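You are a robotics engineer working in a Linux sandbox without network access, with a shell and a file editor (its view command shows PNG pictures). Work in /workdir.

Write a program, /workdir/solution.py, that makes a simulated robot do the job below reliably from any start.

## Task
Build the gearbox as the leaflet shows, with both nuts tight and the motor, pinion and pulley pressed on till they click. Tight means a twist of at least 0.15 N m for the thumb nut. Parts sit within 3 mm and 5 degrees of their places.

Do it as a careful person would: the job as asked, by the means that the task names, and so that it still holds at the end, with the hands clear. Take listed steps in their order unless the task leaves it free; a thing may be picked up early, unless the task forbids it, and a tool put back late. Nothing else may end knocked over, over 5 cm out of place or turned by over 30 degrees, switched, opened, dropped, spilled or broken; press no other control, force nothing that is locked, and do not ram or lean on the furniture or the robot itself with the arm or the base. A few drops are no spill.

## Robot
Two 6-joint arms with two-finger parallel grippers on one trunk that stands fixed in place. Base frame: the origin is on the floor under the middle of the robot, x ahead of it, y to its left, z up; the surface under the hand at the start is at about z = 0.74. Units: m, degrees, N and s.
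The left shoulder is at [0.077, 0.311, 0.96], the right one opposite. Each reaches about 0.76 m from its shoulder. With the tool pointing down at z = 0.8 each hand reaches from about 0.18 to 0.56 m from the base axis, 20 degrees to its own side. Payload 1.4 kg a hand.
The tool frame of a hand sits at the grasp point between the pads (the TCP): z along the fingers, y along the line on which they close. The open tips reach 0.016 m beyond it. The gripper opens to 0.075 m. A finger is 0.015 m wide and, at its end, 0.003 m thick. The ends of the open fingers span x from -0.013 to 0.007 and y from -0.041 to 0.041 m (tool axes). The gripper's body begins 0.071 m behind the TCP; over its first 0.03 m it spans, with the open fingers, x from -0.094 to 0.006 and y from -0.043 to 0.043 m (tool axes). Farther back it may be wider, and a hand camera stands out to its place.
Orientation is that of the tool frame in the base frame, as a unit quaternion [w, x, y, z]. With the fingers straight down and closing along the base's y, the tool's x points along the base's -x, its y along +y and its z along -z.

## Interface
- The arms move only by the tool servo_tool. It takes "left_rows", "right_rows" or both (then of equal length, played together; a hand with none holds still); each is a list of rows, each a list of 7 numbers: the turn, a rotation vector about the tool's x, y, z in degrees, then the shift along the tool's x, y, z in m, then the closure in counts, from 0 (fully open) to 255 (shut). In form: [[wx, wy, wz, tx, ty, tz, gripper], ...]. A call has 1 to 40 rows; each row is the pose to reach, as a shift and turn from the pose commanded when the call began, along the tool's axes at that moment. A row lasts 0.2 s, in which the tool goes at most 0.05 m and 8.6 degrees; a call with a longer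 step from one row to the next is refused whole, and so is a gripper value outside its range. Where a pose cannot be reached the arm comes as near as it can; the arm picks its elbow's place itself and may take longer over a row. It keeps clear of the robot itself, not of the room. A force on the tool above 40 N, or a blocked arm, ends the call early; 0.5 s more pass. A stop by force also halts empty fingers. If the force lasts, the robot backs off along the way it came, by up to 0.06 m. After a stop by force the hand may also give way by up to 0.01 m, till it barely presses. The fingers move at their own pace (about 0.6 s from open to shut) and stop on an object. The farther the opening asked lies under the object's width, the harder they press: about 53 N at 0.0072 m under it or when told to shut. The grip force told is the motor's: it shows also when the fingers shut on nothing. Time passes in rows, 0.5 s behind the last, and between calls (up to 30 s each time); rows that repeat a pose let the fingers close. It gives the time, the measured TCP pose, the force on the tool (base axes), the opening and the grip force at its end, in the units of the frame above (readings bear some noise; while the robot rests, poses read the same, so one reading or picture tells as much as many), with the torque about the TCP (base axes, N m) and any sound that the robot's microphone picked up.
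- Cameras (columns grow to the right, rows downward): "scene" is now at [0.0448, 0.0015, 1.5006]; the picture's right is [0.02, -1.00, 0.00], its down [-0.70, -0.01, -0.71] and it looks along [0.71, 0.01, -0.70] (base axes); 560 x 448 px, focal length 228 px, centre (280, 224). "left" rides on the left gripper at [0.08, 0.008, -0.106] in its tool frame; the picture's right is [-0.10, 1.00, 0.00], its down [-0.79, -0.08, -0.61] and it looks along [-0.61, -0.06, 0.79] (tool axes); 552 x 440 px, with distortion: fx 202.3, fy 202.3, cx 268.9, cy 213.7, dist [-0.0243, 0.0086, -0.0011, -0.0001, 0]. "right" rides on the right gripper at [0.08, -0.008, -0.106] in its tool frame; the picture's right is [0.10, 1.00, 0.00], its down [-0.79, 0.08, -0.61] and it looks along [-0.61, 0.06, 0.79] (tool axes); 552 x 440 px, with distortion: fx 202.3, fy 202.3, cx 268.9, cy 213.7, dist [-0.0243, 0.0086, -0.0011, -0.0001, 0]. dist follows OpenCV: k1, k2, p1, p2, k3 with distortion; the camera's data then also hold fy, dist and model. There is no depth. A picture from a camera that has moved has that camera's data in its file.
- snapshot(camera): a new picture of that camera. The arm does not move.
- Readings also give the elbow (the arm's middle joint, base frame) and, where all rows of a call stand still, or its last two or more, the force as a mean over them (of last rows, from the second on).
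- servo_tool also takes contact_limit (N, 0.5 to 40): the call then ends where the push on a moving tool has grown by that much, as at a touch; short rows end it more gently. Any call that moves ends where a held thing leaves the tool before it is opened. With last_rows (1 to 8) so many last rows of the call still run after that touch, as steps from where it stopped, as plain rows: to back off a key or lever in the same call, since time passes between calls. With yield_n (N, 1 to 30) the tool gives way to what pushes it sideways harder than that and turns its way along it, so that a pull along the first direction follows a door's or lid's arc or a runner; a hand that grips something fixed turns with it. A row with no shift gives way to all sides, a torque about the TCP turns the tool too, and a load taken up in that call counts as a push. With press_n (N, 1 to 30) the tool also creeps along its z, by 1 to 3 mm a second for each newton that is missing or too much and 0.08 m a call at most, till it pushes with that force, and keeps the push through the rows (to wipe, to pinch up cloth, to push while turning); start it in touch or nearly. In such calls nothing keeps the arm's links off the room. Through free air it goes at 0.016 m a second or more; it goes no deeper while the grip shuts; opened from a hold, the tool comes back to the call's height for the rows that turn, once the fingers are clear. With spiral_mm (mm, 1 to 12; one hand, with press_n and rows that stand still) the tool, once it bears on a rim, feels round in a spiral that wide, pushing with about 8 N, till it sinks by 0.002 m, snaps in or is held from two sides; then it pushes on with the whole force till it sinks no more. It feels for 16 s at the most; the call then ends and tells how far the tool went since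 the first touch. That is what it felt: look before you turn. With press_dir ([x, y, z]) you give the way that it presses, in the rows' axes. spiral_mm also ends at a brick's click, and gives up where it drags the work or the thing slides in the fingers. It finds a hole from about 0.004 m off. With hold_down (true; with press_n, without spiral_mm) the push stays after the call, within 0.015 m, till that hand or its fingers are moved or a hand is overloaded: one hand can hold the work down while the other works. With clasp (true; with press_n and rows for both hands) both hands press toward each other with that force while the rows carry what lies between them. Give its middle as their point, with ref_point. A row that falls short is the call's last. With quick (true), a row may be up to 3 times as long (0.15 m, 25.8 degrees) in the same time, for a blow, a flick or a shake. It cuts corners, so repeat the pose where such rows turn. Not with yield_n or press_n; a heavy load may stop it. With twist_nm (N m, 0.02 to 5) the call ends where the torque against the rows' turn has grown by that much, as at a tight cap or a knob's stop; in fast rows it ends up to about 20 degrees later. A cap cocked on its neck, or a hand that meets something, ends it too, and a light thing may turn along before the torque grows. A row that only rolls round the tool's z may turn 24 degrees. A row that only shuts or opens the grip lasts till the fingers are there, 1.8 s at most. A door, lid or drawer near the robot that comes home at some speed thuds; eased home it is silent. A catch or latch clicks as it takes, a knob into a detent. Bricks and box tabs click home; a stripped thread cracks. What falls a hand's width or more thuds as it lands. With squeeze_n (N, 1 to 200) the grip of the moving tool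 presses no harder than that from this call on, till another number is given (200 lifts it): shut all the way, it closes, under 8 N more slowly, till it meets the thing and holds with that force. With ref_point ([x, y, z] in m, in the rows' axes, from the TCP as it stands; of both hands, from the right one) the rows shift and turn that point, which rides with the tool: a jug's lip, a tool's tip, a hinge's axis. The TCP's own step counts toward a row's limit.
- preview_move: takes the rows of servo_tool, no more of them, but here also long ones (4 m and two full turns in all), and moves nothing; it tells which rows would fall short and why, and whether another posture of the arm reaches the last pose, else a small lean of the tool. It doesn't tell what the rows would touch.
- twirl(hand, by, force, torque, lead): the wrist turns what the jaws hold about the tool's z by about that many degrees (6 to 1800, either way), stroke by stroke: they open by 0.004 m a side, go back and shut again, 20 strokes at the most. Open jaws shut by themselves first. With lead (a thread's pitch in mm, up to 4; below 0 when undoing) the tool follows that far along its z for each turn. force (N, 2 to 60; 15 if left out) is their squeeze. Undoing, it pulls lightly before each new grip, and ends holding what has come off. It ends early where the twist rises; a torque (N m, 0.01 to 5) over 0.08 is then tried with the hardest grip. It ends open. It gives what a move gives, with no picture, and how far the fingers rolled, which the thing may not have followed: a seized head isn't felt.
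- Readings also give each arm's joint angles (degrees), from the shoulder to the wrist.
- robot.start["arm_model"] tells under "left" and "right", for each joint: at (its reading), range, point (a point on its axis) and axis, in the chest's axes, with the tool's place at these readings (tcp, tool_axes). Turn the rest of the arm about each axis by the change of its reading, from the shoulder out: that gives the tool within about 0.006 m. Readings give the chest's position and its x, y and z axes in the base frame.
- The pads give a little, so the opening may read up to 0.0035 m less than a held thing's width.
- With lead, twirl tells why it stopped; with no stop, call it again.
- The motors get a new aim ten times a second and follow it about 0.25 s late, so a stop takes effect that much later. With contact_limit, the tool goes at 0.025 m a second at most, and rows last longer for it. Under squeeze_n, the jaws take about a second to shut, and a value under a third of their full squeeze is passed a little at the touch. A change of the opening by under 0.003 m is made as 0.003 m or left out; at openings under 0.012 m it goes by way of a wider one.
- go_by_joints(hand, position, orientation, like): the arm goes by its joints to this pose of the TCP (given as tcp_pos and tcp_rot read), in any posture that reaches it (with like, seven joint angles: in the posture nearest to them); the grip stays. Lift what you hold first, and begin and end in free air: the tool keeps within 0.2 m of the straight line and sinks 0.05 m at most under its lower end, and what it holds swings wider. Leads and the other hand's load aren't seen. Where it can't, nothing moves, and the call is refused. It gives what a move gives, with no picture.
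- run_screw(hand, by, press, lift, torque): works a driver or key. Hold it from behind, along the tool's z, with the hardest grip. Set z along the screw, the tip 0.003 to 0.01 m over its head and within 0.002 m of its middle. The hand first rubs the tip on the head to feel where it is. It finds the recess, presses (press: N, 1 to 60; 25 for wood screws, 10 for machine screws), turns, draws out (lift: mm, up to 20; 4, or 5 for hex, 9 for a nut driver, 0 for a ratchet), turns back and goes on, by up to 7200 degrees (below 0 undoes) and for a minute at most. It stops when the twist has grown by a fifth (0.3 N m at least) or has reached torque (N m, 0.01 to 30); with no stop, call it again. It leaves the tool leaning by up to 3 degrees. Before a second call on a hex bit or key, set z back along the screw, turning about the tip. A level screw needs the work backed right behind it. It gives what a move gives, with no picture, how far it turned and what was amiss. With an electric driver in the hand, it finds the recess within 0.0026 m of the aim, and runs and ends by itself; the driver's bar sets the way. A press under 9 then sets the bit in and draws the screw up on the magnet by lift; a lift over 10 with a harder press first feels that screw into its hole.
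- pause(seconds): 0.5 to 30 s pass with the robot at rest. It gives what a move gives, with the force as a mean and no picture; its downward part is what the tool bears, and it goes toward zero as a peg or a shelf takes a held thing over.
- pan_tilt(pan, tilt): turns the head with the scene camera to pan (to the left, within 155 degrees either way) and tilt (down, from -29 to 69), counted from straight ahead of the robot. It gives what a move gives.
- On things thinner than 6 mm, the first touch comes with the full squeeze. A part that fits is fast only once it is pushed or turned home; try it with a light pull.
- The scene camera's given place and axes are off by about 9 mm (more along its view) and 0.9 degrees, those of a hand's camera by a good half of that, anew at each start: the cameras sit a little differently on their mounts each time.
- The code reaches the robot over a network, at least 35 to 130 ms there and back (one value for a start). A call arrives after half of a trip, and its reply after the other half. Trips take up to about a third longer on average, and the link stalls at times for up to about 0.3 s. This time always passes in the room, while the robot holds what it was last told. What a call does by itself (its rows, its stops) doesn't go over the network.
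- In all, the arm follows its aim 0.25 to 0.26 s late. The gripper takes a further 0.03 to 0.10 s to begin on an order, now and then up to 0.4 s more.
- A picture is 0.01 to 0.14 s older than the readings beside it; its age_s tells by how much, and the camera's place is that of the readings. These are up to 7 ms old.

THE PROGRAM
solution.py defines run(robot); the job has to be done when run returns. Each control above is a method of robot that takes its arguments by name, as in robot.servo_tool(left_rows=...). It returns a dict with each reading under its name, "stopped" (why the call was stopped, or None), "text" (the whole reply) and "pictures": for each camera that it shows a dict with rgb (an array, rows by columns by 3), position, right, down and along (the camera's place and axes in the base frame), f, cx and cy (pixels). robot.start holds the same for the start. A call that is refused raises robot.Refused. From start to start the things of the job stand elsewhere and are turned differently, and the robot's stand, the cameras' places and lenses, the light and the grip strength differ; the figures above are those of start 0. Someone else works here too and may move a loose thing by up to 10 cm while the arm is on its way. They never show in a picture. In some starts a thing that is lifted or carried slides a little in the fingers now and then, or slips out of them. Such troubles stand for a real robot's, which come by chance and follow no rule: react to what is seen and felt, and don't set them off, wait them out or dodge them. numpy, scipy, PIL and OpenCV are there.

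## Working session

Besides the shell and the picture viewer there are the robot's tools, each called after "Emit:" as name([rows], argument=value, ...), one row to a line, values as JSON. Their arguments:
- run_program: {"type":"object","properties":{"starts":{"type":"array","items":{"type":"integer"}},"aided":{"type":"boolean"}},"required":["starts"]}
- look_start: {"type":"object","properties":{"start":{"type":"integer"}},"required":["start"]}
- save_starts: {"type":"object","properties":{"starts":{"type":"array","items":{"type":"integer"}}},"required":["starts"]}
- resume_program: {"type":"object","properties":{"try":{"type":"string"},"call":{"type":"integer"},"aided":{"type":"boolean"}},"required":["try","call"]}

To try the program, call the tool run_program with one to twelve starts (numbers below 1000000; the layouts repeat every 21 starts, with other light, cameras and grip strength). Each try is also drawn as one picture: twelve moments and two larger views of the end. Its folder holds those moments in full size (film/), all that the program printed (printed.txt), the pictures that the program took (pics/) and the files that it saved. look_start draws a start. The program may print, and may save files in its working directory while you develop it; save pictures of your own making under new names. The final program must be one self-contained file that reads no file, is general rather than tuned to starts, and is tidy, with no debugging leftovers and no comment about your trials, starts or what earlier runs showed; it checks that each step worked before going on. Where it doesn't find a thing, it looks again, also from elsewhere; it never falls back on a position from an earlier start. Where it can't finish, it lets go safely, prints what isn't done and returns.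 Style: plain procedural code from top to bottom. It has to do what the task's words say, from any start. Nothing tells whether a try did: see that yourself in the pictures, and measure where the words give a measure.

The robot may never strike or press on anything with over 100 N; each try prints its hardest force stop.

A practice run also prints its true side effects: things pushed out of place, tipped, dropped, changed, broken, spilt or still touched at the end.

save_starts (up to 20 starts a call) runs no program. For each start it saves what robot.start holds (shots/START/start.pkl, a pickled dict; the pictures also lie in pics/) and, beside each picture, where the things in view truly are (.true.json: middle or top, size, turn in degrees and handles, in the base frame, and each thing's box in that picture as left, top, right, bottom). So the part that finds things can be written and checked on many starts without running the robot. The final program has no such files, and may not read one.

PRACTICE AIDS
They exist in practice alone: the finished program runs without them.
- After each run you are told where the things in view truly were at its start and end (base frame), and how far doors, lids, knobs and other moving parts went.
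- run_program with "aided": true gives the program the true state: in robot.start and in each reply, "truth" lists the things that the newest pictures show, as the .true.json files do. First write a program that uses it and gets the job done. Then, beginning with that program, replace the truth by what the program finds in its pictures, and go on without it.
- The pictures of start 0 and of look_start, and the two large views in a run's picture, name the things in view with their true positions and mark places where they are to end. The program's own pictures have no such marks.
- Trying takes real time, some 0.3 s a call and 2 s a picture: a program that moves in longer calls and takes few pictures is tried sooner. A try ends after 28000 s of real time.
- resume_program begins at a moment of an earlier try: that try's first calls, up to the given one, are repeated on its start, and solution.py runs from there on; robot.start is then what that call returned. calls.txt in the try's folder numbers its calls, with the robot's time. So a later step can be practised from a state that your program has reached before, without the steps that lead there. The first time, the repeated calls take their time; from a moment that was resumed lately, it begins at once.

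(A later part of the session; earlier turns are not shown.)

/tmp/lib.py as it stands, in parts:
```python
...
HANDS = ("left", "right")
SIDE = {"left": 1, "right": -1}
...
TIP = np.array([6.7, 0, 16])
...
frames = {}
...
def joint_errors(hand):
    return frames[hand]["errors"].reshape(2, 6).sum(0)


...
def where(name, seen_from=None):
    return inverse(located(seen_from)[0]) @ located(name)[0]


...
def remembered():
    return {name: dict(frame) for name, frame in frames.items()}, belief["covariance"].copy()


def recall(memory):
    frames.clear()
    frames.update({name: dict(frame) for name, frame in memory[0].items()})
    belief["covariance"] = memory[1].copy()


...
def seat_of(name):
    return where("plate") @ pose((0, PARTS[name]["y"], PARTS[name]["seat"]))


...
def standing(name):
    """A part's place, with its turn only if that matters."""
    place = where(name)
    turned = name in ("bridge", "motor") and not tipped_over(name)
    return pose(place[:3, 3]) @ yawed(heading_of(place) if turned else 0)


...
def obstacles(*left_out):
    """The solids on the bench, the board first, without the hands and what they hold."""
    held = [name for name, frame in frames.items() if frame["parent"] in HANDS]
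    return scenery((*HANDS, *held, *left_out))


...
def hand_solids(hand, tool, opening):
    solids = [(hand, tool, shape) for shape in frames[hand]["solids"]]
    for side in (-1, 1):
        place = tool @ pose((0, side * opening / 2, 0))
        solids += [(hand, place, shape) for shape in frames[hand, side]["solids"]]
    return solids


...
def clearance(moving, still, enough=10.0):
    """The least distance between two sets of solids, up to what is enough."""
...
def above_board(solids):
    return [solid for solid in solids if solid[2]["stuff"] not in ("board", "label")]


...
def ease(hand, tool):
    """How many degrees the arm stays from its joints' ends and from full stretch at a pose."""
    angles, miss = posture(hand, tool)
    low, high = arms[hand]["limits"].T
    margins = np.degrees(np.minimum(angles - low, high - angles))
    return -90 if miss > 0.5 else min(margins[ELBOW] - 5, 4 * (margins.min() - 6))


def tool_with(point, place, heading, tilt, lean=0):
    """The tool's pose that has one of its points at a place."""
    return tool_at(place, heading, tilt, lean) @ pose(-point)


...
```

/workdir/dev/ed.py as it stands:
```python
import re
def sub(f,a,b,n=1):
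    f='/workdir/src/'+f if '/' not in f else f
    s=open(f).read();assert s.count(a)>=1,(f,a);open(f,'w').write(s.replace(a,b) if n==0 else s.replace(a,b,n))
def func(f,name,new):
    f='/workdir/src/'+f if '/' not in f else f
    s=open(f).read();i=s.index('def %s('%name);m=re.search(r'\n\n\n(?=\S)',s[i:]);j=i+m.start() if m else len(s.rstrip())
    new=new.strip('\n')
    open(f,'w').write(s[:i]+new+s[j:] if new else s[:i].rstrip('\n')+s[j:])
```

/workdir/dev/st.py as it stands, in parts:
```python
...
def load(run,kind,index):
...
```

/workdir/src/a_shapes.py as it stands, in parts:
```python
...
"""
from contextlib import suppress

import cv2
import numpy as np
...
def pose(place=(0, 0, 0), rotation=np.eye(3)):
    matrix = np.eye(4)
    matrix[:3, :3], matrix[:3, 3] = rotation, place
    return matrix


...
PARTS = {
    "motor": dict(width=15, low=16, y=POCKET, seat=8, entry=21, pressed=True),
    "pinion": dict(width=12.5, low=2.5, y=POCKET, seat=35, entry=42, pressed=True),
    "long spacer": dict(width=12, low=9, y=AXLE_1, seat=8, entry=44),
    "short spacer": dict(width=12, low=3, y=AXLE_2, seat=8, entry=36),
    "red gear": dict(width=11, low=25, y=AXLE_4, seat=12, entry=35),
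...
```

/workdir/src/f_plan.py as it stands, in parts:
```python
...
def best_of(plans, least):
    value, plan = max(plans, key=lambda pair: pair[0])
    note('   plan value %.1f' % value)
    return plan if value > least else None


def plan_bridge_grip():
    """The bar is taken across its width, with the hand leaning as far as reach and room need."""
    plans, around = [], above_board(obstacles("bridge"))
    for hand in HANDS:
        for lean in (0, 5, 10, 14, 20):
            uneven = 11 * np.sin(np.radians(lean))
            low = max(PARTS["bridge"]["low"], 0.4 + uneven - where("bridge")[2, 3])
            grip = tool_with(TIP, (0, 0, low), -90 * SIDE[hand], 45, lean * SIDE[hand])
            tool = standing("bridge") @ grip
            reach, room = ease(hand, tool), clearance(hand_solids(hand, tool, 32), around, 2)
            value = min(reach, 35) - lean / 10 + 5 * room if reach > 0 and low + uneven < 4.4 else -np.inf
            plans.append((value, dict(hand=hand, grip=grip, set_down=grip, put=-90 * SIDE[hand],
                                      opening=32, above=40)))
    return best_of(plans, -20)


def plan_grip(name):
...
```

```bash
cd /workdir/dev; cat s9.py; grep -h "===== bridge" -B2 ../runs/013_start1*/dev.txt | cut -c1-160
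```

```text
from st import *
print(load('013_start14','fit_part',253)); print(where('bridge')[:3,3],heading_of(where('bridge')), where('base')[:3,3], heading_of(where('base')))
for h in HANDS:
  print(h,np.degrees(joint_errors(h)))
  for tilt in (45,52):
    for off_ in (0,15):
      print(tilt,off_,[ (lean,int(ease(h,standing('bridge')@tool_with(TIP,(0,SIDE[h]*off_,-3),-90*SIDE[h],tilt,lean*SIDE[h]))), round(clearance(hand_solids(h,standing('bridge')@tool_with(TIP,(0,SIDE[h]*off_,-3),-90*SIDE[h],tilt,lean*SIDE[h]),32),obstacles('bridge'),9),1)) for lean in (14,17,20,23,26,30)])
print(load('013_start17','fit_part',261)); print(where('bridge')[:3,3],heading_of(where('bridge')), where('base')[:3,3], heading_of(where('base')))
for h in HANDS:
  print(h,np.degrees(joint_errors(h)))
  for tilt in (45,52):
      print(tilt,[ (lean,int(ease(h,standing('bridge')@tool_with(TIP,(0,0,-3),-90*SIDE[h],tilt,lean*SIDE[h])))) for lean in (14,17,20,23,26,30)])
i,a=load('013_start17','travel',261);h,goal=a[:2];print(i,h,goal[:3,3],where(h)[:3,3],heading_of(where(h)))
w=route(h,goal)
for t in w: print(t[:3,3],'%.0f %.0f'%(heading_of(t),ease(h,t)),np.degrees(posture(h,t)[0]).round())
p=joint_path(h,w,30);print(np.degrees(p).round())
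[265 480 2238] LEFT second sleeve 1 [-0.13  0.17  0.17] [-0.44  0.02] fast False err [ 0.06 -0.45  0.16] tilt 0 yaw -80.0
[265 480 2238]    plan value 20.6
[265 480 2238] ===== bridge left tilt 48 -89.99999999999999 -90 True
--
[259 470 2030] LEFT second sleeve 1 [-0.33 -0.2   0.11] [-0.35 -0.04] fast False err [ 0.04 -0.31  0.11] tilt 0 yaw -81.0
[259 470 2031]    plan value 30.4
[259 470 2031] ===== bridge left tilt 48 -89.99999999999999 -90 True
--
[253 449 2110]    plan value -inf
[253 449 2114]    plan value -0.5
[253 449 2114] ===== bridge right tilt 52 58.23851152687401 None False
--
[272 490 2295]    plan value -inf
[272 490 2300]    plan value -1.1
[272 490 2300] ===== bridge right tilt 52 65.1880945046309 None False
--
[282 531 2390]    plan value -inf
[282 531 2396]    plan value 5.8
[282 531 2396] ===== bridge right tilt 52 68.24287377414777 None False
--
[292 573 2482]    plan value -inf
[292 573 2488]    plan value 4.1
[292 573 2488] ===== bridge right tilt 52 80.0579598694965 None False
--
[302 619 2577]    plan value -inf
[302 619 2582]    plan value 4.4
[302 619 2582] ===== bridge right tilt 52 79.68026182173305 None False
--
[314 662 2698]    plan value -inf
[314 662 2703]    plan value -8.0
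[314 662 2703] ===== bridge right tilt 52 65.58907048345772 None False
--
[327 711 2825]    plan value -inf
[327 711 2830]    plan value 4.4
[327 711 2830] ===== bridge right tilt 52 80.5433138988637 None False
--
[350 791 3072] inspect bridge 3 True [-93.16  -6.81   2.5 ] tip 0 yaw -13 err [-0.16  0.19  0.5 ] tilt 0 yaw -103.0
[350 791 3072]    plan value 45.0
[350 791 3072] ===== bridge left tilt 45 -89.99999999999999 -90 True
--
[264 480 2192] LEFT second sleeve 1 [-0.16  0.09  0.06] [-0.52 -0.14] fast False err [ 0.24 -0.6   0.06] tilt 0 yaw -90.0
[264 480 2192]    plan value 35.3
[264 480 2192] ===== bridge left tilt 48 -89.99999999999999 -90 True
--
[261 466 2071] LEFT second sleeve 1 [-0.15  0.02  0.2 ] [-0.51  0.08] fast False err [0.15 0.26 0.2 ] tilt 0 yaw -82.0
[261 466 2071]    plan value 24.0
[261 466 2071] ===== bridge left tilt 48 -89.99999999999999 -90 True
--
[261 461 2243] LEFT second sleeve 1 [ 0.06 -0.24  0.29] [-0.54  0.07] fast False err [-0.59  0.07  0.29] tilt 0 yaw -92.0
[261 461 2243]    plan value 25.1
[261 461 2243] ===== bridge left tilt 48 -89.99999999999999 -90 True
--
[262 470 2258] FAILURE the left arm was stopped (stopped in row 35 (left hand): the arm was blocked (arm near the robot's body); the commanded pose is now the m
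[262 470 2259]    plan value 25.0
[262 470 2259] ===== bridge left tilt 48 -89.99999999999999 -90 True
```

```bash
cd /workdir/dev; cat mock.py; cat hooks.py | head -60
```

```text
# mock.py START [trouble ...] : runs /workdir/solution.py on a crude kinematic stand-in, to catch errors in the logic
import os,sys
os.environ['SRC']='a-f'
import numpy as np,pickle,glob,cv2,time
from PIL import Image
src=''.join(open(f).read() for f in sorted(glob.glob('/workdir/src/[a-f]_*.py')));exec(src)
exec(open('/workdir/dev/common.py').read().split('def truth')[0])
k=int(sys.argv[1]);TR=sys.argv[2:];rng=np.random.default_rng(k)
start=pickle.load(open(f'/workdir/shots/{k}/start.pkl','rb'));B=pose((-550,-25,-765))
P={n:pose(TRUE[n])@yawed(90*(n=='motor')) for n in TRUE};PL=pose((-5,2.5,0));held={};clicked=set()
A={}
for h in HANDS:
    set_up_arm(h,start);q=backward(h,read_pose(h,start),np.radians(start[h+'_joint angles'])[JOINTS])[0]
    m=inverse(read_pose(h,start))@camera_pose(start['pictures'][h])
    A[h]=dict(q=q,aim=q.copy(),err=np.radians(rng.normal(0,1.3,6)),gap=75.,mount=m,tm=m@pose(rng.normal(0,2,3),turn(np.radians(rng.normal(0,.3,3)))))
def tool(h): return B@forward(h,A[h]['q']+A[h]['err'])[0]
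def seatp(n): return PL@pose((0,PARTS[n]['y'],PARTS[n]['seat']))
def pin_of(n):
    return seatp(n) if 'nut' not in n and 'sleeve' not in n else min((seatp(m) for m in PARTS if m[-3:]==n[-3:]),key=lambda s:np.linalg.norm(s[:2,3]-P[n][:2,3]))
def rgb(stuff,top):
    a,b,l=COLOURS.get(stuff,COLOURS['finger'])[top];v=np.exp([a,0,b]);v=v/v.mean()*115*np.exp(l);return np.clip(v-12,0,255)
def render(pic,eye):
    v=dict(focal=np.array([pic['f'],pic.get('fy',pic['f'])]),centre=np.array([pic['cx'],pic['cy']]),lens=np.array(pic.get('dist',np.zeros(5)),float))
    sol=[('b',pose(),s) for s in BO]+[('p',PL,s) for s in PLS]+[(n,P[n],s) for n in P for s in SHAPES[n]]
    for h in HANDS:
        T=tool(h);sol+=[(h,T,s) for s in PALM[h]]+[(h,T@pose((0,sd*A[h]['gap']/2,0)),s) for sd in(-1,1) for s in FI[sd]]
    H,W=pic['rgb'].shape[:2];key=(H,W,pic['f'])
    if key not in RAYS: RAYS[key]=rays(v,pose(),np.argwhere(np.ones((H,W)))[:,::-1]*1.)
    d,hit,nor=cast(eye[:3,3],RAYS[key]@eye[:3,:3].T,sol)
    tab=np.array([[rgb(s['stuff'],t) for t in(0,1)] for _,_,s in sol]+[[rgb('room',0)]*2])
    im=tab[hit,(nor[:,2]>.7)*1].reshape(H,W,3)
    return np.clip(cv2.GaussianBlur(im,(0,0),.7)+rng.normal(0,1.5,im.shape),0,255).astype(np.uint8)
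RAYS={};BO=board();PLS=plate();PALM={h:palm(SIDE[h]) for h in HANDS};FI={s:finger(s) for s in(-1,1)}
S=dict(clock=0,heard=None,on={},z={})
def drop(n,lying=False):
    s=pin_of(n)
    if S['on'].get(n):
        z=S['z'].get(n,s[2,3]) if 'nut' in n else s[2,3] if n in clicked or not PARTS[n].get('pressed') else P[n][2,3]
        P[n]=pose((*s[:2,3],z))@yawed(heading_of(P[n]));return
    R=P[n][:3,:3];yaw=heading_of(P[n])
    rest=pose(rotation=turn((np.radians(RESTS[n][1]),0,0))) if n!='bridge' and (lying or R[2,2]<.9) else pose()
    if R[2,2]<.9: yaw=np.degrees(np.arctan2(R[0,2],-R[1,2]))
    if R[2,2]<-.9 and n not in('motor','red gear'): rest=pose(rotation=turn((np.pi,0,0)))
    if R[2,2]<-.9 and n in EITHER_WAY: rest=pose()
    x,y=P[n][:2,3];g=8 if abs(x+5)<35 and abs(y-2.5)<107 else 10 if n=='bridge' and abs(x-100)<14 else 0
    P[n]=pose((x,y,g-carried(rest,corners_of(n))[:,2].min()))@yawed(yaw)@rest
def step(h,goal,closure):
    a=A[h];a['aim']=backward(h,goal,a['aim'])[0]
    lo,hi=arms[h]['limits'].T
    if ((a['aim']<lo)|(a['aim']>hi)).any(): print('MOCK limit',h,np.degrees(a['aim']).round(),'at %.0f'%S['clock'])
    a['q']=np.clip(a['q'],a['aim']-DRAG,a['aim']+DRAG);want=75*(1-closure/255);stop=None
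    if h in held:
        n,loc=held[h];T=tool(h)@loc;s=pin_of(n);off=T[:3,3]-s[:3,3];ent=PARTS[n]['entry'];fix=np.zeros(3)
        if T[2,3]>ent+.2: S['on'][n]=False
        if T[2,3]<ent and np.hypot(*off[:2])<.8: S['on'][n]=True
        if S['on'].get(n):
            fix[:2]=-off[:2];floor=s[2,3]
            if PARTS[n].get('pressed') and n not in clicked:
                if T[2,3]<floor-2.5: clicked.add(n);S['heard']='snap'
                else: floor+=3
            if 'nut' in n:
                dy=(heading_of(T)-heading_of(P[n])+180)%360-180
                z=S['z'].get(n,ent-5.5)+dy/360*3;S['mz']=S.get('mz',0)+.1 if z<s[2,3] and dy<-.5 else S.get('mz',0)
                S['z'][n]=floor=np.clip(z,s[2,3],ent-5.5);fix[2]=floor-T[2,3] if T[2,3]<ent-4.5 else 0
            else: fix[2]=max(0,floor-T[2,3])
        elif np.hypot(*off[:2])<6: fix[2]=max(0,ent-T[2,3])
        else: fix[2]=max(0,-carried(T,corners_of(n))[:,2].min())
        for it in range(3 if fix.any() else 0):
            tw=forward(h,a['q']+a['err'])[1];now=(tool(h)@loc)[:3,3]
            if not it: tgt=now+fix
            J=(tw[:3]-cross_matrix(now+(550,25,765))@tw[3:])[fix!=0];W=np.diag(1/STIFFNESS)
            a['q']=a['q']+W@J.T@np.linalg.solve(J@W@J.T,(tgt-now)[fix!=0])
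        P[n]=tool(h)@loc
        far=np.linalg.norm(P[n][:2,3]-S['from'][:2])
        for t in list(TR):
            kind,who=t.split(':')[:2]
            if who==n and far>30 and kind in('slide','drop','topple','flip'):
                TR.remove(t);print('MOCK',t)
                if kind=='slide': held[h]=n,pose((2,0,3),turn((0,.14,0)))@loc
                else:
                    del held[h];a['gap']=0;stop='the held thing left the tool'
                    if kind=='flip': P[n]=P[n]@pose(rotation=turn((np.pi,0,0)))
                    if len(t.split(':'))>2: x,y,yaw=eval(t.split(':')[2]);P[n]=pose((x,y,0))@yawed(yaw)@(pose(rotation=turn((np.pi,0,0))) if kind=='flip' else pose())
                    drop(n,kind=='topple')
        if h in held and want>a['gap']+1: del held[h];drop(n);S['mz']=0
    if h not in held:
        T=tool(h)
        if want<a['gap']:
            for n in P:
                c=carried(inverse(T)@P[n],np.vstack([s['ribs'] for s in SHAPES[n]]+[np.linspace(s['corners'],s['corners']*(1,1,0)+UP*s['middle'][2],4).reshape(-1,3) for s in SHAPES[n]]))
                m=(c[:,2]<16)&(c[:,2]>-6)&(c[:,0]<7)&(c[:,0]>-4.3-(16-c[:,2])*.9)&(abs(c[:,1])<a['gap']/2+1)
                if m.sum()>1 and np.ptp(c[m,1])>max(want,4):
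                    loc=inverse(T)@P[n];loc[1,3]-=(c[m,1].max()+c[m,1].min())/2;held[h]=n,loc;a['gap']=np.ptp(c[m,1])-1.5;S['from']=P[n][:3,3].copy();break
        if h not in held: a['gap']=want
        for t in list(TR):
            kind,who=t.split(':')[:2]
            if kind=='move' and np.linalg.norm(T[:3,3]-P[who][:3,3])<70:
                TR.remove(t);print('MOCK',t);x,y,yaw=eval(t.split(':')[2]);P[who]=pose((x,y,0))@yawed(yaw);drop(who)
    # collisions of the hand
    T=tool(h);hs=[(h,T,s) for s in PALM[h]]+[(h,T@pose((0,sd*(a['gap']/2+1),0)),s) for sd in(-1,1) for s in FI[sd]]
    if T[2,3]<110:
        rest=[('b',pose(),s) for s in BO]+[('p',PL,s) for s in PLS]+[(n,P[n],s) for n in P for s in SHAPES[n] if n!=held.get(h,[0])[0]]
        c=clearance(hs,rest,0)
        if c<-.7 and S['clock']>S.get('hit',0)+5: S['hit']=S['clock'];print('MOCK hit %s %.1f'%(h,c),{x[0] for x in rest if clearance(hs,[x],0)<-.7},'at %.0f'%S['clock'])
    return stop
def reply(stop=None,pics={}):
    r=dict(clock=S['clock'],stopped=stop,text='',pictures=pics)
    if S['heard']: r['heard']=S['heard'];S['heard']=None
    for h in HANDS:
        T=forward(h,A[h]['q'])[0]
        r.update({h+'_tcp_pos':(T[:3,3]/1000).tolist(),h+'_tcp_rot':np.roll(Rotation.from_matrix(T[:3,:3]).as_quat(),1).tolist(),h+'_ft_force':[0,0,0],h+'_moment':[0,0,S.get('mz',0)],h+'_finger_gap':A[h]['gap']/1000,h+'_finger_force':0,h+'_joint angles':np.degrees(np.insert(A[h]['q'],2,0)).tolist()})
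    if pics: r['truth']=[dict(name=TN.get(n,n),centre=((carried(P[n],(0,0,height_of(n)/2))+(550,25,765))/1000).tolist(),tilt=round(np.degrees(np.arccos(min(1,P[n][2,2])))),yaw=round(heading_of(P[n]))) for n in P]
    return r
class R:
    class Refused(Exception):pass
    start=start
    def pan_tilt(s,**k): return reply()
    def pause(s,**k): return reply()
    def go_by_joints(s,hand,position,orientation,like):
        a=A[hand];a['aim']=np.radians(like)[JOINTS];step(hand,forward(hand,a['aim'])[0],255*(1-a['gap']/75)+30*(hand in held));S['clock']+=2;return reply()
    def servo_tool(s,**k):
        stop=None;c0={h:forward(h,A[h]['aim'])[0] for h in HANDS}
        rows={h:k[h+'_rows'] for h in HANDS if h+'_rows' in k};n=len(list(rows.values())[0]);assert 1<=n<=40
        for i in range(n):
            for h in rows:
                w=rows[h][i];g=c0[h]@pose(np.array(w[3:6])*1000,turn(np.radians(w[:3])));assert 0<=w[6]<=255
                u=rows[h][i-1] if i else [0]*7;assert row_count(pose(np.array(u[3:6])*1000,turn(np.radians(u[:3]))),inverse(c0[h])@g,50,8.6)<=(3 if k.get('quick') else 1)
                stop=stop or step(h,g,w[6])
            S['clock']+=.2
            if stop: break
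        S['clock']+=.5;return reply(stop)
    def snapshot(s,camera):
        pic=dict(start['pictures'][camera])
        if camera=='scene': eye=B@camera_pose(pic)
        else:
            T=forward(camera,A[camera]['q'])[0]@A[camera]['mount'];eye=tool(camera)@A[camera]['tm']
            pic.update(position=(T[:3,3]/1000).tolist(),right=T[:3,0].tolist(),down=T[:3,1].tolist(),along=T[:3,2].tolist())
        pic['rgb']=render(pic,eye);Image.fromarray(pic['rgb']).save('last_%s.png'%camera);return reply(None,{camera:pic})
os.makedirs(f'/tmp/mock{k}',exist_ok=True);os.chdir(f'/tmp/mock{k}')
G={'__name__':'x'};exec(compile(open('/workdir/solution.py').read(),'/workdir/solution.py','exec'),G)
t=time.time();G['run'](R());print('clock %.0f real %.0f'%(S['clock'],time.time()-t))
for n in P: print(n,(P[n][:3,3]-pin_of(n)[:3,3]).round(1),end='; ')


# ---- development logging
import pickle as _pk, time as _tm, traceback as _tb
np.set_printoptions(precision=2,suppress=True,linewidth=220)
_LOG=[];_TXT=open('dev.txt','w',buffering=1)
_T0=_tm.perf_counter();_W={}
def note(*a): print('[%d %.0f %.0f]'%(len(_LOG),job.get('reply',{}).get('clock',0),_tm.perf_counter()-_T0),*a,file=_TXT)
class _Spy:
    def __init__(s,robot): s.r=robot;s.start=robot.start;s.Refused=robot.Refused;s.f=open('log.pkl','wb');s.add('start',{},robot.start)
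    def add(s,n,k,r):
        r=dict(r)
        if n!='start' and 'pictures' in r: r['pictures']={c:{a:b for a,b in p.items() if a!='rgb'} for c,p in r['pictures'].items()}
        _LOG.append(n);_pk.dump((n,k,r,{h:arms[h].get('aim') for h in arms}),s.f);s.f.flush()
        if 'truth' in r: job['truth']=r['truth']
    def __getattr__(s,n):
        def f(**k):
            t=_tm.perf_counter();r=getattr(s.r,n)(**k);t=_tm.perf_counter()-t;_W[n]=_W.get(n,0)+t;s.add(n,k,dict(r,wall=t))
            if r.get('heard'): note('HEARD',r['heard'])
            if r.get('stopped') or 'reach' in r.get('text',''): note('STOP',r.get('stopped'),[l for l in r['text'].split('\n') if 'reach' in l])
            return r
        return f
```

```bash
cd /workdir/dev; cat > s9.py <<'E'
from st import *
for run,i in(('013_start14',253),('013_start17',261)):
  load(run,'fit_part',i); print(run,where('bridge')[:3,3],where('base')[:3,3])
  for h in HANDS:
    print(h,np.degrees(joint_errors(h)))
    for tilt in (38,45,52,60):
      for off_ in (0,25):
        print('  ',tilt,off_,[ (lean,int(ease(h,standing('bridge')@tool_with(TIP,(0,SIDE[h]*off_,-3),-90*SIDE[h],tilt,lean*SIDE[h])))) for lean in (14,17,20,23,26,30)],round(clearance(hand_solids(h,standing('bridge')@tool_with(TIP,(0,SIDE[h]*off_,-3),-90*SIDE[h],tilt,26*SIDE[h]),32),above_board(obstacles('bridge')),9),1),round(clearance(hand_solids(h,seat_of('bridge')@tool_with(TIP,(0,SIDE[h]*off_,-3),-90*SIDE[h],tilt,26*SIDE[h]),32),above_board(obstacles('bridge')),9),1))
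E
python3 s9.py; for r in ../runs/013_start1*; do grep -c . $r/dev.txt; done >/dev/null; grep -h "===== bridge" -A22 ../runs/013_start12/dev.txt | cut -c1-200
```

```text
013_start14 [100.33   2.47   9.8 ] [-550.07  -26.73 -765.68]
left [ 1.37  1.29 -1.45 -3.44 -0.18  2.68]
   38 0 [(14, -90), (17, -90), (20, -90), (23, -90), (26, 12), (30, 26)] 9 2.6
   38 25 [(14, -90), (17, -90), (20, -90), (23, 6), (26, 20), (30, 31)] 9 0.7
   45 0 [(14, -90), (17, -90), (20, -90), (23, 4), (26, 18), (30, 29)] 9 2.8
   45 25 [(14, -90), (17, -90), (20, -90), (23, 13), (26, 23), (30, 33)] 9 0.3
   52 0 [(14, -90), (17, -90), (20, -90), (23, 10), (26, 21), (30, 30)] 3.8 2.6
   52 25 [(14, -90), (17, -90), (20, -22), (23, 15), (26, 25), (30, 33)] 3.5 -0.1
   60 0 [(14, -90), (17, -90), (20, -90), (23, 11), (26, 21), (30, 29)] 3.2 2.9
   60 25 [(14, -90), (17, -90), (20, -5), (23, 15), (26, 24), (30, 32)] 4.2 -0.5
right [-2.49  0.63  0.21 -0.03 -0.75  1.85]
   38 0 [(14, -90), (17, -90), (20, -90), (23, -90), (26, 9), (30, 23)] 9 2.6
   38 25 [(14, -90), (17, -90), (20, -90), (23, 8), (26, 20), (30, 30)] 9 6.3
   45 0 [(14, -90), (17, -90), (20, -90), (23, 7), (26, 18), (30, 28)] 9 2.8
   45 25 [(14, -90), (17, -90), (20, 4), (23, 17), (26, 26), (30, 34)] 9 5.7
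   52 0 [(14, -90), (17, -90), (20, 1), (23, 15), (26, 23), (30, 31)] 4.1 2.6
   52 25 [(14, -90), (17, -90), (20, 12), (23, 22), (26, 29), (30, 36)] 4.6 5.7
   60 0 [(14, -90), (17, -90), (20, 10), (23, 19), (26, 25), (30, 32)] 3.8 2.5
   60 25 [(14, -90), (17, 6), (20, 17), (23, 24), (26, 30), (30, 36)] 4.1 5.3
013_start17 [100.27   2.4    9.78] [-535.01  -18.11 -769.73]
left [ 0.04  0.11  0.28  0.03 -1.26 -0.63]
   38 0 [(14, -90), (17, -90), (20, 9), (23, 21), (26, 29), (30, 37)] 9 2.8
   38 25 [(14, -90), (17, -2), (20, 17), (23, 26), (26, 34), (30, 42)] 9 0.5
   45 0 [(14, -90), (17, 1), (20, 17), (23, 26), (26, 33), (30, 40)] 9 2.9
   45 25 [(14, -90), (17, 11), (20, 22), (23, 30), (26, 36), (30, 43)] 9 0.2
   52 0 [(14, -90), (17, 10), (20, 21), (23, 28), (26, 34), (30, 41)] 2.0 2.9
   52 25 [(14, -9), (17, 15), (20, 24), (23, 31), (26, 37), (30, 44)] 2.0 -0.2
   60 0 [(14, 1), (17, 15), (20, 23), (23, 30), (26, 35), (30, 41)] 2.0 3.2
   60 25 [(14, 6), (17, 18), (20, 26), (23, 32), (26, 37), (30, 43)] 2.5 -0.7
right [ 0.58  1.89 -0.41  1.01  3.43 -0.96]
   38 0 [(14, -90), (17, -90), (20, -90), (23, 1), (26, 16), (30, 28)] 9 2.9
   38 25 [(14, -90), (17, -90), (20, -17), (23, 16), (26, 25), (30, 34)] 9 6.2
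   45 0 [(14, -90), (17, -90), (20, -20), (23, 14), (26, 24), (30, 32)] 9 3.0
   45 25 [(14, -90), (17, -90), (20, 12), (23, 23), (26, 30), (30, 38)] 9 6.0
   52 0 [(14, -90), (17, -90), (20, 11), (23, 21), (26, 28), (30, 35)] 3.6 2.8
   52 25 [(14, -90), (17, 7), (20, 19), (23, 27), (26, 33), (30, 40)] 3.6 6.0
   60 0 [(14, -90), (17, 7), (20, 17), (23, 24), (26, 30), (30, 36)] 2.8 2.7
   60 25 [(14, -4), (17, 14), (20, 23), (23, 29), (26, 34), (30, 40)] 3.6 5.6
[265 480 2238] ===== bridge left tilt 48 -89.99999999999999 -90 True
[267 492 2258]    watch (array([ -41.6 , -185.89,  105.11]), np.float64(-35.0))
[270 496 2270]       unseen left [('short spacer', 0.32, 31.0)]
[272 500 2276]    settle [ 0.1  -0.05 -0.61] [ 0.02 -0.21 -0.21]
[272 500 2276] pick [100.3    2.33   9.74] off [-0.07  0.03  0.63]
[273 502 2282] gap 20.9 57.2
[276 508 2306]    watch (array([ -41.6 , -185.89,  105.11]), np.float64(-35.0))
[278 508 2311]    held 1 [ 0.67  3.56 21.96] tilt [ 0.4  -0.14] yaw 0.5 in hand [ 4.66 -0.98 14.37] 44.9 err [ 0.08  0.43 -0.52] tilt 1 yaw -89.0
[278 508 2311]    settle [-0.67 -3.56 -1.96] [-0.15 -0.4  -0.49]
[279 511 2316]    settle [ 0.47 -1.49  2.03] [-0.06 -0.07 -0.07]
[280 513 2320]    settle [-0.69  0.81  0.39] [-0.05 -0.07 -0.07]
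[282 516 2328]    down [-0.58 -0.18 13.34] F [-0.8, 1.5, 1.9] M [0.0, 0.06, -0.02] lead [ 0.21  0.5   0.22 -0.66 -0.18  0.04] gap 20.9 56.6
[283 519 2357]    wiggle [-0.91  2.89  4.64] F [2.2, -0.5, 0.6] M [-0.04, 0.03, 0.0] lead [-0.05  0.32  0.92  2.15  0.12  0.8 ] gap 20.9 56.9
[284 520 2369]    seat [-0.13  1.02 -1.04] F [2.5, -1.1, 1.9] M [0.06, 0.03, 0.01] lead [-0.1   0.8   0.83  1.8   0.22  0.3 ] gap 20.9 56.9
[286 521 2380]       unseen left [('blue gear', 0.14, 14.0), ('yellow gear', 0.25, 15.0), ('first sleeve', 0.0, 15.0)]
[287 521 2387]    held 1 [ 0.46 -0.52 -0.04] tilt [0.   0.05] yaw -0.1 in hand [ 4.62 -0.94 14.46] 44.5 err [-0.15 -0.64 -0.52] tilt 0 yaw -90.0
[291 526 2404] LEFT bridge 1 [ 0.31 -0.53 -0.06] [-0.1   0.09] fast False err [-0.3  -0.64  0.47] tilt 0 yaw -90.0
[291 526 2410]    plan value 32.4
[291 526 2410] ===== first nut left tilt 48 -39.99999999999999 -20 True
[293 539 2428]    watch (array([ -9.81, -47.36, 105.06]), np.float64(5.0))
[296 542 2437]    settle [ 2.17 -2.07  3.89] [-0.66 -0.53  0.01]
[297 545 2440]    settle [-1.58  2.05 -1.42] [ 0.32  0.32 -0.  ]
[298 546 2442]    settle [ 0.4   0.38 -1.14] [ 0.28  0.18 -0.01]
```

```bash
cd /workdir/dev; python3 - <<'E'
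from ed import *
func('f_plan.py','plan_bridge_grip','''
def plan_bridge_grip():
    """The bar is taken across its width, with the hand leaning no more than reach and room need."""
    plans, around = [], above_board(obstacles("bridge"))
    for hand, lean, aside in product(HANDS, (0, 5, 10, 14, 17, 20, 23, 26, 30), (0, 25)):
        uneven = 11 * np.sin(np.radians(lean))
        low = max(PARTS["bridge"]["low"], 0.4 + uneven - where("bridge")[2, 3])
        grip = tool_with(TIP, (0, SIDE[hand] * aside, low), -90 * SIDE[hand], 45, lean * SIDE[hand])
        tools = standing("bridge") @ grip, seat_of("bridge") @ grip
        reach = min(ease(hand, tool) for tool in tools)
        room = min(clearance(hand_solids(hand, tool, 32), around, 2) for tool in tools)
        value = min(reach, 16) + min(reach, 35) / 10 - lean / 2 - aside / 10 + 5 * room
        plans.append((value if reach > 0 and low + uneven < 4.4 else -np.inf,
                      dict(hand=hand, grip=grip, set_down=grip, put=-90 * SIDE[hand], opening=32, above=40)))
    return best_of(plans, -20)
''')
sub('a_shapes.py','from contextlib import suppress\n','from contextlib import suppress\nfrom itertools import product\n')
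E
cat > s9.py <<'E'
from st import *
for run,i in(('013_start14',253),('013_start17',261)):
  load(run,'fit_part',i)
  for dx in(-30,-15,0,10,20,30):
    m=remembered();frames['base']['local']=pose((-dx,0,0))@frames['base']['local'];p=plan_bridge_grip()
    print(run,dx,p and (p['hand'],(p['grip']@pose(TIP))[:3,3],np.degrees(np.arcsin(p['grip'][2,1])).round(),ease(p['hand'],standing('bridge')@p['grip']).round()));recall(m)
E
python3 s9.py | grep -v value; grep -n "left the tool" -B7 -A32 ../runs/013_start14/dev.txt | cut -c1-190 | head -60
```

```text
013_start14 -30 ('right', array([ 0.,  0., -3.]), np.float64(-17.0), np.float64(17.0))
013_start14 -15 ('right', array([ 0.,  0., -3.]), np.float64(-23.0), np.float64(23.0))
013_start14 0 ('right', array([ 0.,  0., -3.]), np.float64(-26.0), np.float64(19.0))
013_start14 10 ('right', array([  0., -25.,  -3.]), np.float64(-26.0), np.float64(18.0))
013_start14 20 ('right', array([  0., -25.,  -3.]), np.float64(-30.0), np.float64(21.0))
013_start14 30 ('right', array([  0., -25.,  -3.]), np.float64(-30.0), np.float64(11.0))
013_start17 -30 ('left', array([ 0.,  0., -3.]), np.float64(14.0), np.float64(23.0))
013_start17 -15 ('left', array([ 0.,  0., -3.]), np.float64(17.0), np.float64(21.0))
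013_start17 0 ('left', array([ 0.,  0., -3.]), np.float64(20.0), np.float64(17.0))
013_start17 10 ('left', array([ 0.,  0., -3.]), np.float64(23.0), np.float64(18.0))
013_start17 20 ('left', array([ 0.,  0., -3.]), np.float64(26.0), np.float64(19.0))
013_start17 30 ('left', array([ 0.,  0., -3.]), np.float64(30.0), np.float64(22.0))
377-[491 1098 5153]      open 13 [0.11 0.05 0.85] err [-0.42 -0.55  0.85] tilt 0 yaw 145.0
378-[494 1109 5219]    turned [0.11 0.05 0.85] F [-8.7, -1.3, -1.3] M [0.1, 0.05, 0.06] lead [-0.3   0.09 -0.41 -0.59 -1.15 -0.58] gap 22.8 10.3
379-[496 1110 5226]       unseen left [('blue gear', 0.07, 18.0), ('yellow gear', 0.12, 19.0)]
380-[496 1110 5226]      open 14 [0.11 0.06 0.49] err [-1.42 -0.55  0.49] tilt 0 yaw 9.0
381-[499 1122 5280]    turned [0.11 0.06 0.49] F [-8.9, -0.9, -1.0] M [0.08, 0.08, 0.06] lead [-0.39  0.14 -0.48 -0.57 -1.15 -1.06] gap 22.4 10.6
382-[501 1123 5287]       unseen left [('motor', 0.29, 14.0), ('blue gear', 0.07, 18.0), ('yellow gear', 0.12, 19.0)]
383-[501 1123 5287]      open 15 [0.11 0.08 0.33] err [-1.41 -0.53  0.33] tilt 0 yaw -71.0
384:[504 1130 5338] STOP stopped in row 16 (left hand): the held thing left the tool; the commanded pose is now the measured one []
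385-[504 1134 5338] FAILURE the left arm was stopped at the first nut 
386-[506 1137 5362]    plan value 34.9
387-[506 1137 5362] ===== first nut left tilt 36 -9.999999999999998 -20 True
388-[509 1148 5382]    watch (array([-29.01, -46.04, 105.56]), np.float64(-5.0))
389-[514 1156 5398]    settle [ 0.48  0.42 -0.26] [ 0.04 -0.2  -0.07]
390-[514 1156 5398] pick [-5.46 95.38 53.14] off [-0.42 -0.42  0.27]
391-[515 1158 5406] gap 22.4 55.4
392:[518 1165 5524] STOP stopped in row 19 (left hand): the held thing left the tool; the commanded pose is now the measured one []
393-[518 1170 5524] FAILURE the first nut has slipped out 
394-[530 1191 5561]       unseen right [('second sleeve', 0.35, 27.0)]
395-[530 1191 5563]    seek first nut [('0.29', 0, [46.0, 76.0, 7.0]), ('0.29', 90, [28.0, 77.0, 20.0]), ('0.25', 90, [40.0, 72.0, 12.0]), ('0.30', 180, [49.0, 76.0, 7.0]), ('0.24', 0, [-5.0
396-[532 1197 5575]       unseen left [('first nut', 0.05, 30.0)]
397-[534 1200 5583]       unseen left [('first nut', 0.05, 68.0)]
398-[534 1200 5584]    seek first nut [('0.49', 0, [36.0, 64.0, 7.0]), ('0.46', 90, [26.0, 70.0, 20.0]), ('0.43', 90, [22.0, 45.0, 20.0]), ('0.47', 180, [37.0, 63.0, 7.0]), ('0.42', 0, [-6.0
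399-[534 1200 5585]    try first nut 0.49 0.13 tip 0 yaw -0 [33.51 64.09  7.  ] err [ 37.51 -30.91 -53.  ] tilt 0 yaw -78.0
400-[534 1200 5586]    try first nut 0.47 0.34 tip 179 yaw 176 [37.6  63.47  6.61] err [ 41.6  -31.53 -53.39] tilt 0 yaw -78.0
401-[534 1200 5587]    try first nut 0.46 0.23 tip 91 yaw 27 [22.34 69.26 20.01] err [ 26.34 -25.74 -39.99] tilt 0 yaw -78.0
402-[534 1200 5588]    try first nut 0.43 0.24 tip 91 yaw -144 [20.34 44.94 19.37] err [ 24.34 -50.06 -40.63] tilt 0 yaw -78.0
403-[534 1200 5589]    try first nut 0.42 0.74 tip 0 yaw -0 [-5.26 94.91 59.64] err [-1.26 -0.09 -0.36] tilt 0 yaw -78.0
404-[534 1200 5589] inspect first nut 6 True [-5.26 94.91 59.64] tip 0 yaw -0 err [-1.26 -0.09 -0.36] tilt 0 yaw -78.0
405-[534 1200 5593]    plan value 34.4
406-[534 1200 5593] ===== first nut left tilt 36 -9.999999999999998 -20 True
407-[535 1215 5620]    watch (array([-28.99, -46.07, 105.59]), np.float64(-5.0))
408-[538 1218 5628]       unseen left [('pinion', 0.15, 16.0)]
409-[540 1222 5634]    settle [0.31 0.92 1.34] [-0.15 -0.05  0.21]
410-[540 1222 5634] pick [-5.29 94.96 52.69] off [-0.29 -0.95 -1.33]
411-[541 1223 5642] gap 22.1 55.2
412-[545 1234 5782]       unseen left [('first sleeve', 0.22, 24.0)]
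413-[545 1234 5782]    refit ('left',) first nut 0.57 38 [ 0.57 37.  ] [-0.08  0.04 -0.03]
414-[545 1234 5782]    first turn 45 -85 [0.63 1.04 0.72] F [-9.3, 1.2, -1.2] M [0.04, 0.05, 0.2] lead [-0.26  0.72 -0.6   1.06 -0.58 -1.16] gap 22.8 16.1
415-[547 1236 5803]      open 0 [ 0.48 -0.02  0.49] err [-0.04  0.39  0.49] tilt 0 yaw -80.0
416-[550 1248 5885]    turned [ 0.48 -0.02  0.49] F [-10.5, -0.1, 0.5] M [0.02, 0.07, 0.2] lead [-0.16  0.79 -0.79  0.52 -0.52 -1.1 ] gap 22.8 11.7
417-[552 1249 5895]    refit ('left',) first nut 0.57 71 [ 0.63 71.  ] [-0.29  0.17  0.04]
418-[552 1249 5895]      open 1 [ 0.39 -0.01 -0.1 ] err [ 0.88  0.41 -0.1 ] tilt 0 yaw -80.0
419-[555 1256 5930]    tighten 4 head 42.0 [ 0.39 -0.01 -0.1 ] F [2.7, -2.4, -1.8] M [0.18, 0.1, 0.27] lead [-0.04 -1.25  0.32 -0.47 -0.51 -1.28] gap 22.1 55.2
420-[556 1257 5945]    tighten 8 head 38.4 [ 0.39 -0.01 -0.1 ] F [10.8, -8.0, -0.9] M [0.38, 0.15, 0.42] lead [-0.06 -1.13  0.04 -0.03 -0.88 -1.58] gap 22.1 54.7
421-[557 1258 5957]    tighten 12 head 34.8 [ 0.39 -0.01 -0.1 ] F [6.3, -4.4, -1.3] M [0.19, 0.08, 0.32] lead [-0.05 -1.36  0.49 -0.5  -0.84 -2.05] gap 22.1 55.2
422-[558 1259 5970]    tighten 16 head 30.9 [ 0.39 -0.01 -0.1 ] F [7.5, -5.2, -1.4] M [0.06, 0.12, 0.42] lead [-0.06 -1.66  1.07 -1.02 -0.9  -2.17] gap 22.1 55.1
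423-[559 1260 5981]    tighten 20 head 27.0 [ 0.39 -0.01 -0.1 ] F [6.7, -4.7, -1.9] M [0.19, 0.12, 0.47] lead [-0.12 -1.39  0.53 -0.5  -1.05 -2.25] gap 22.4 54.7
424-[562 1263 5996]       unseen left [('blue gear', 0.33, 61.0)]
```

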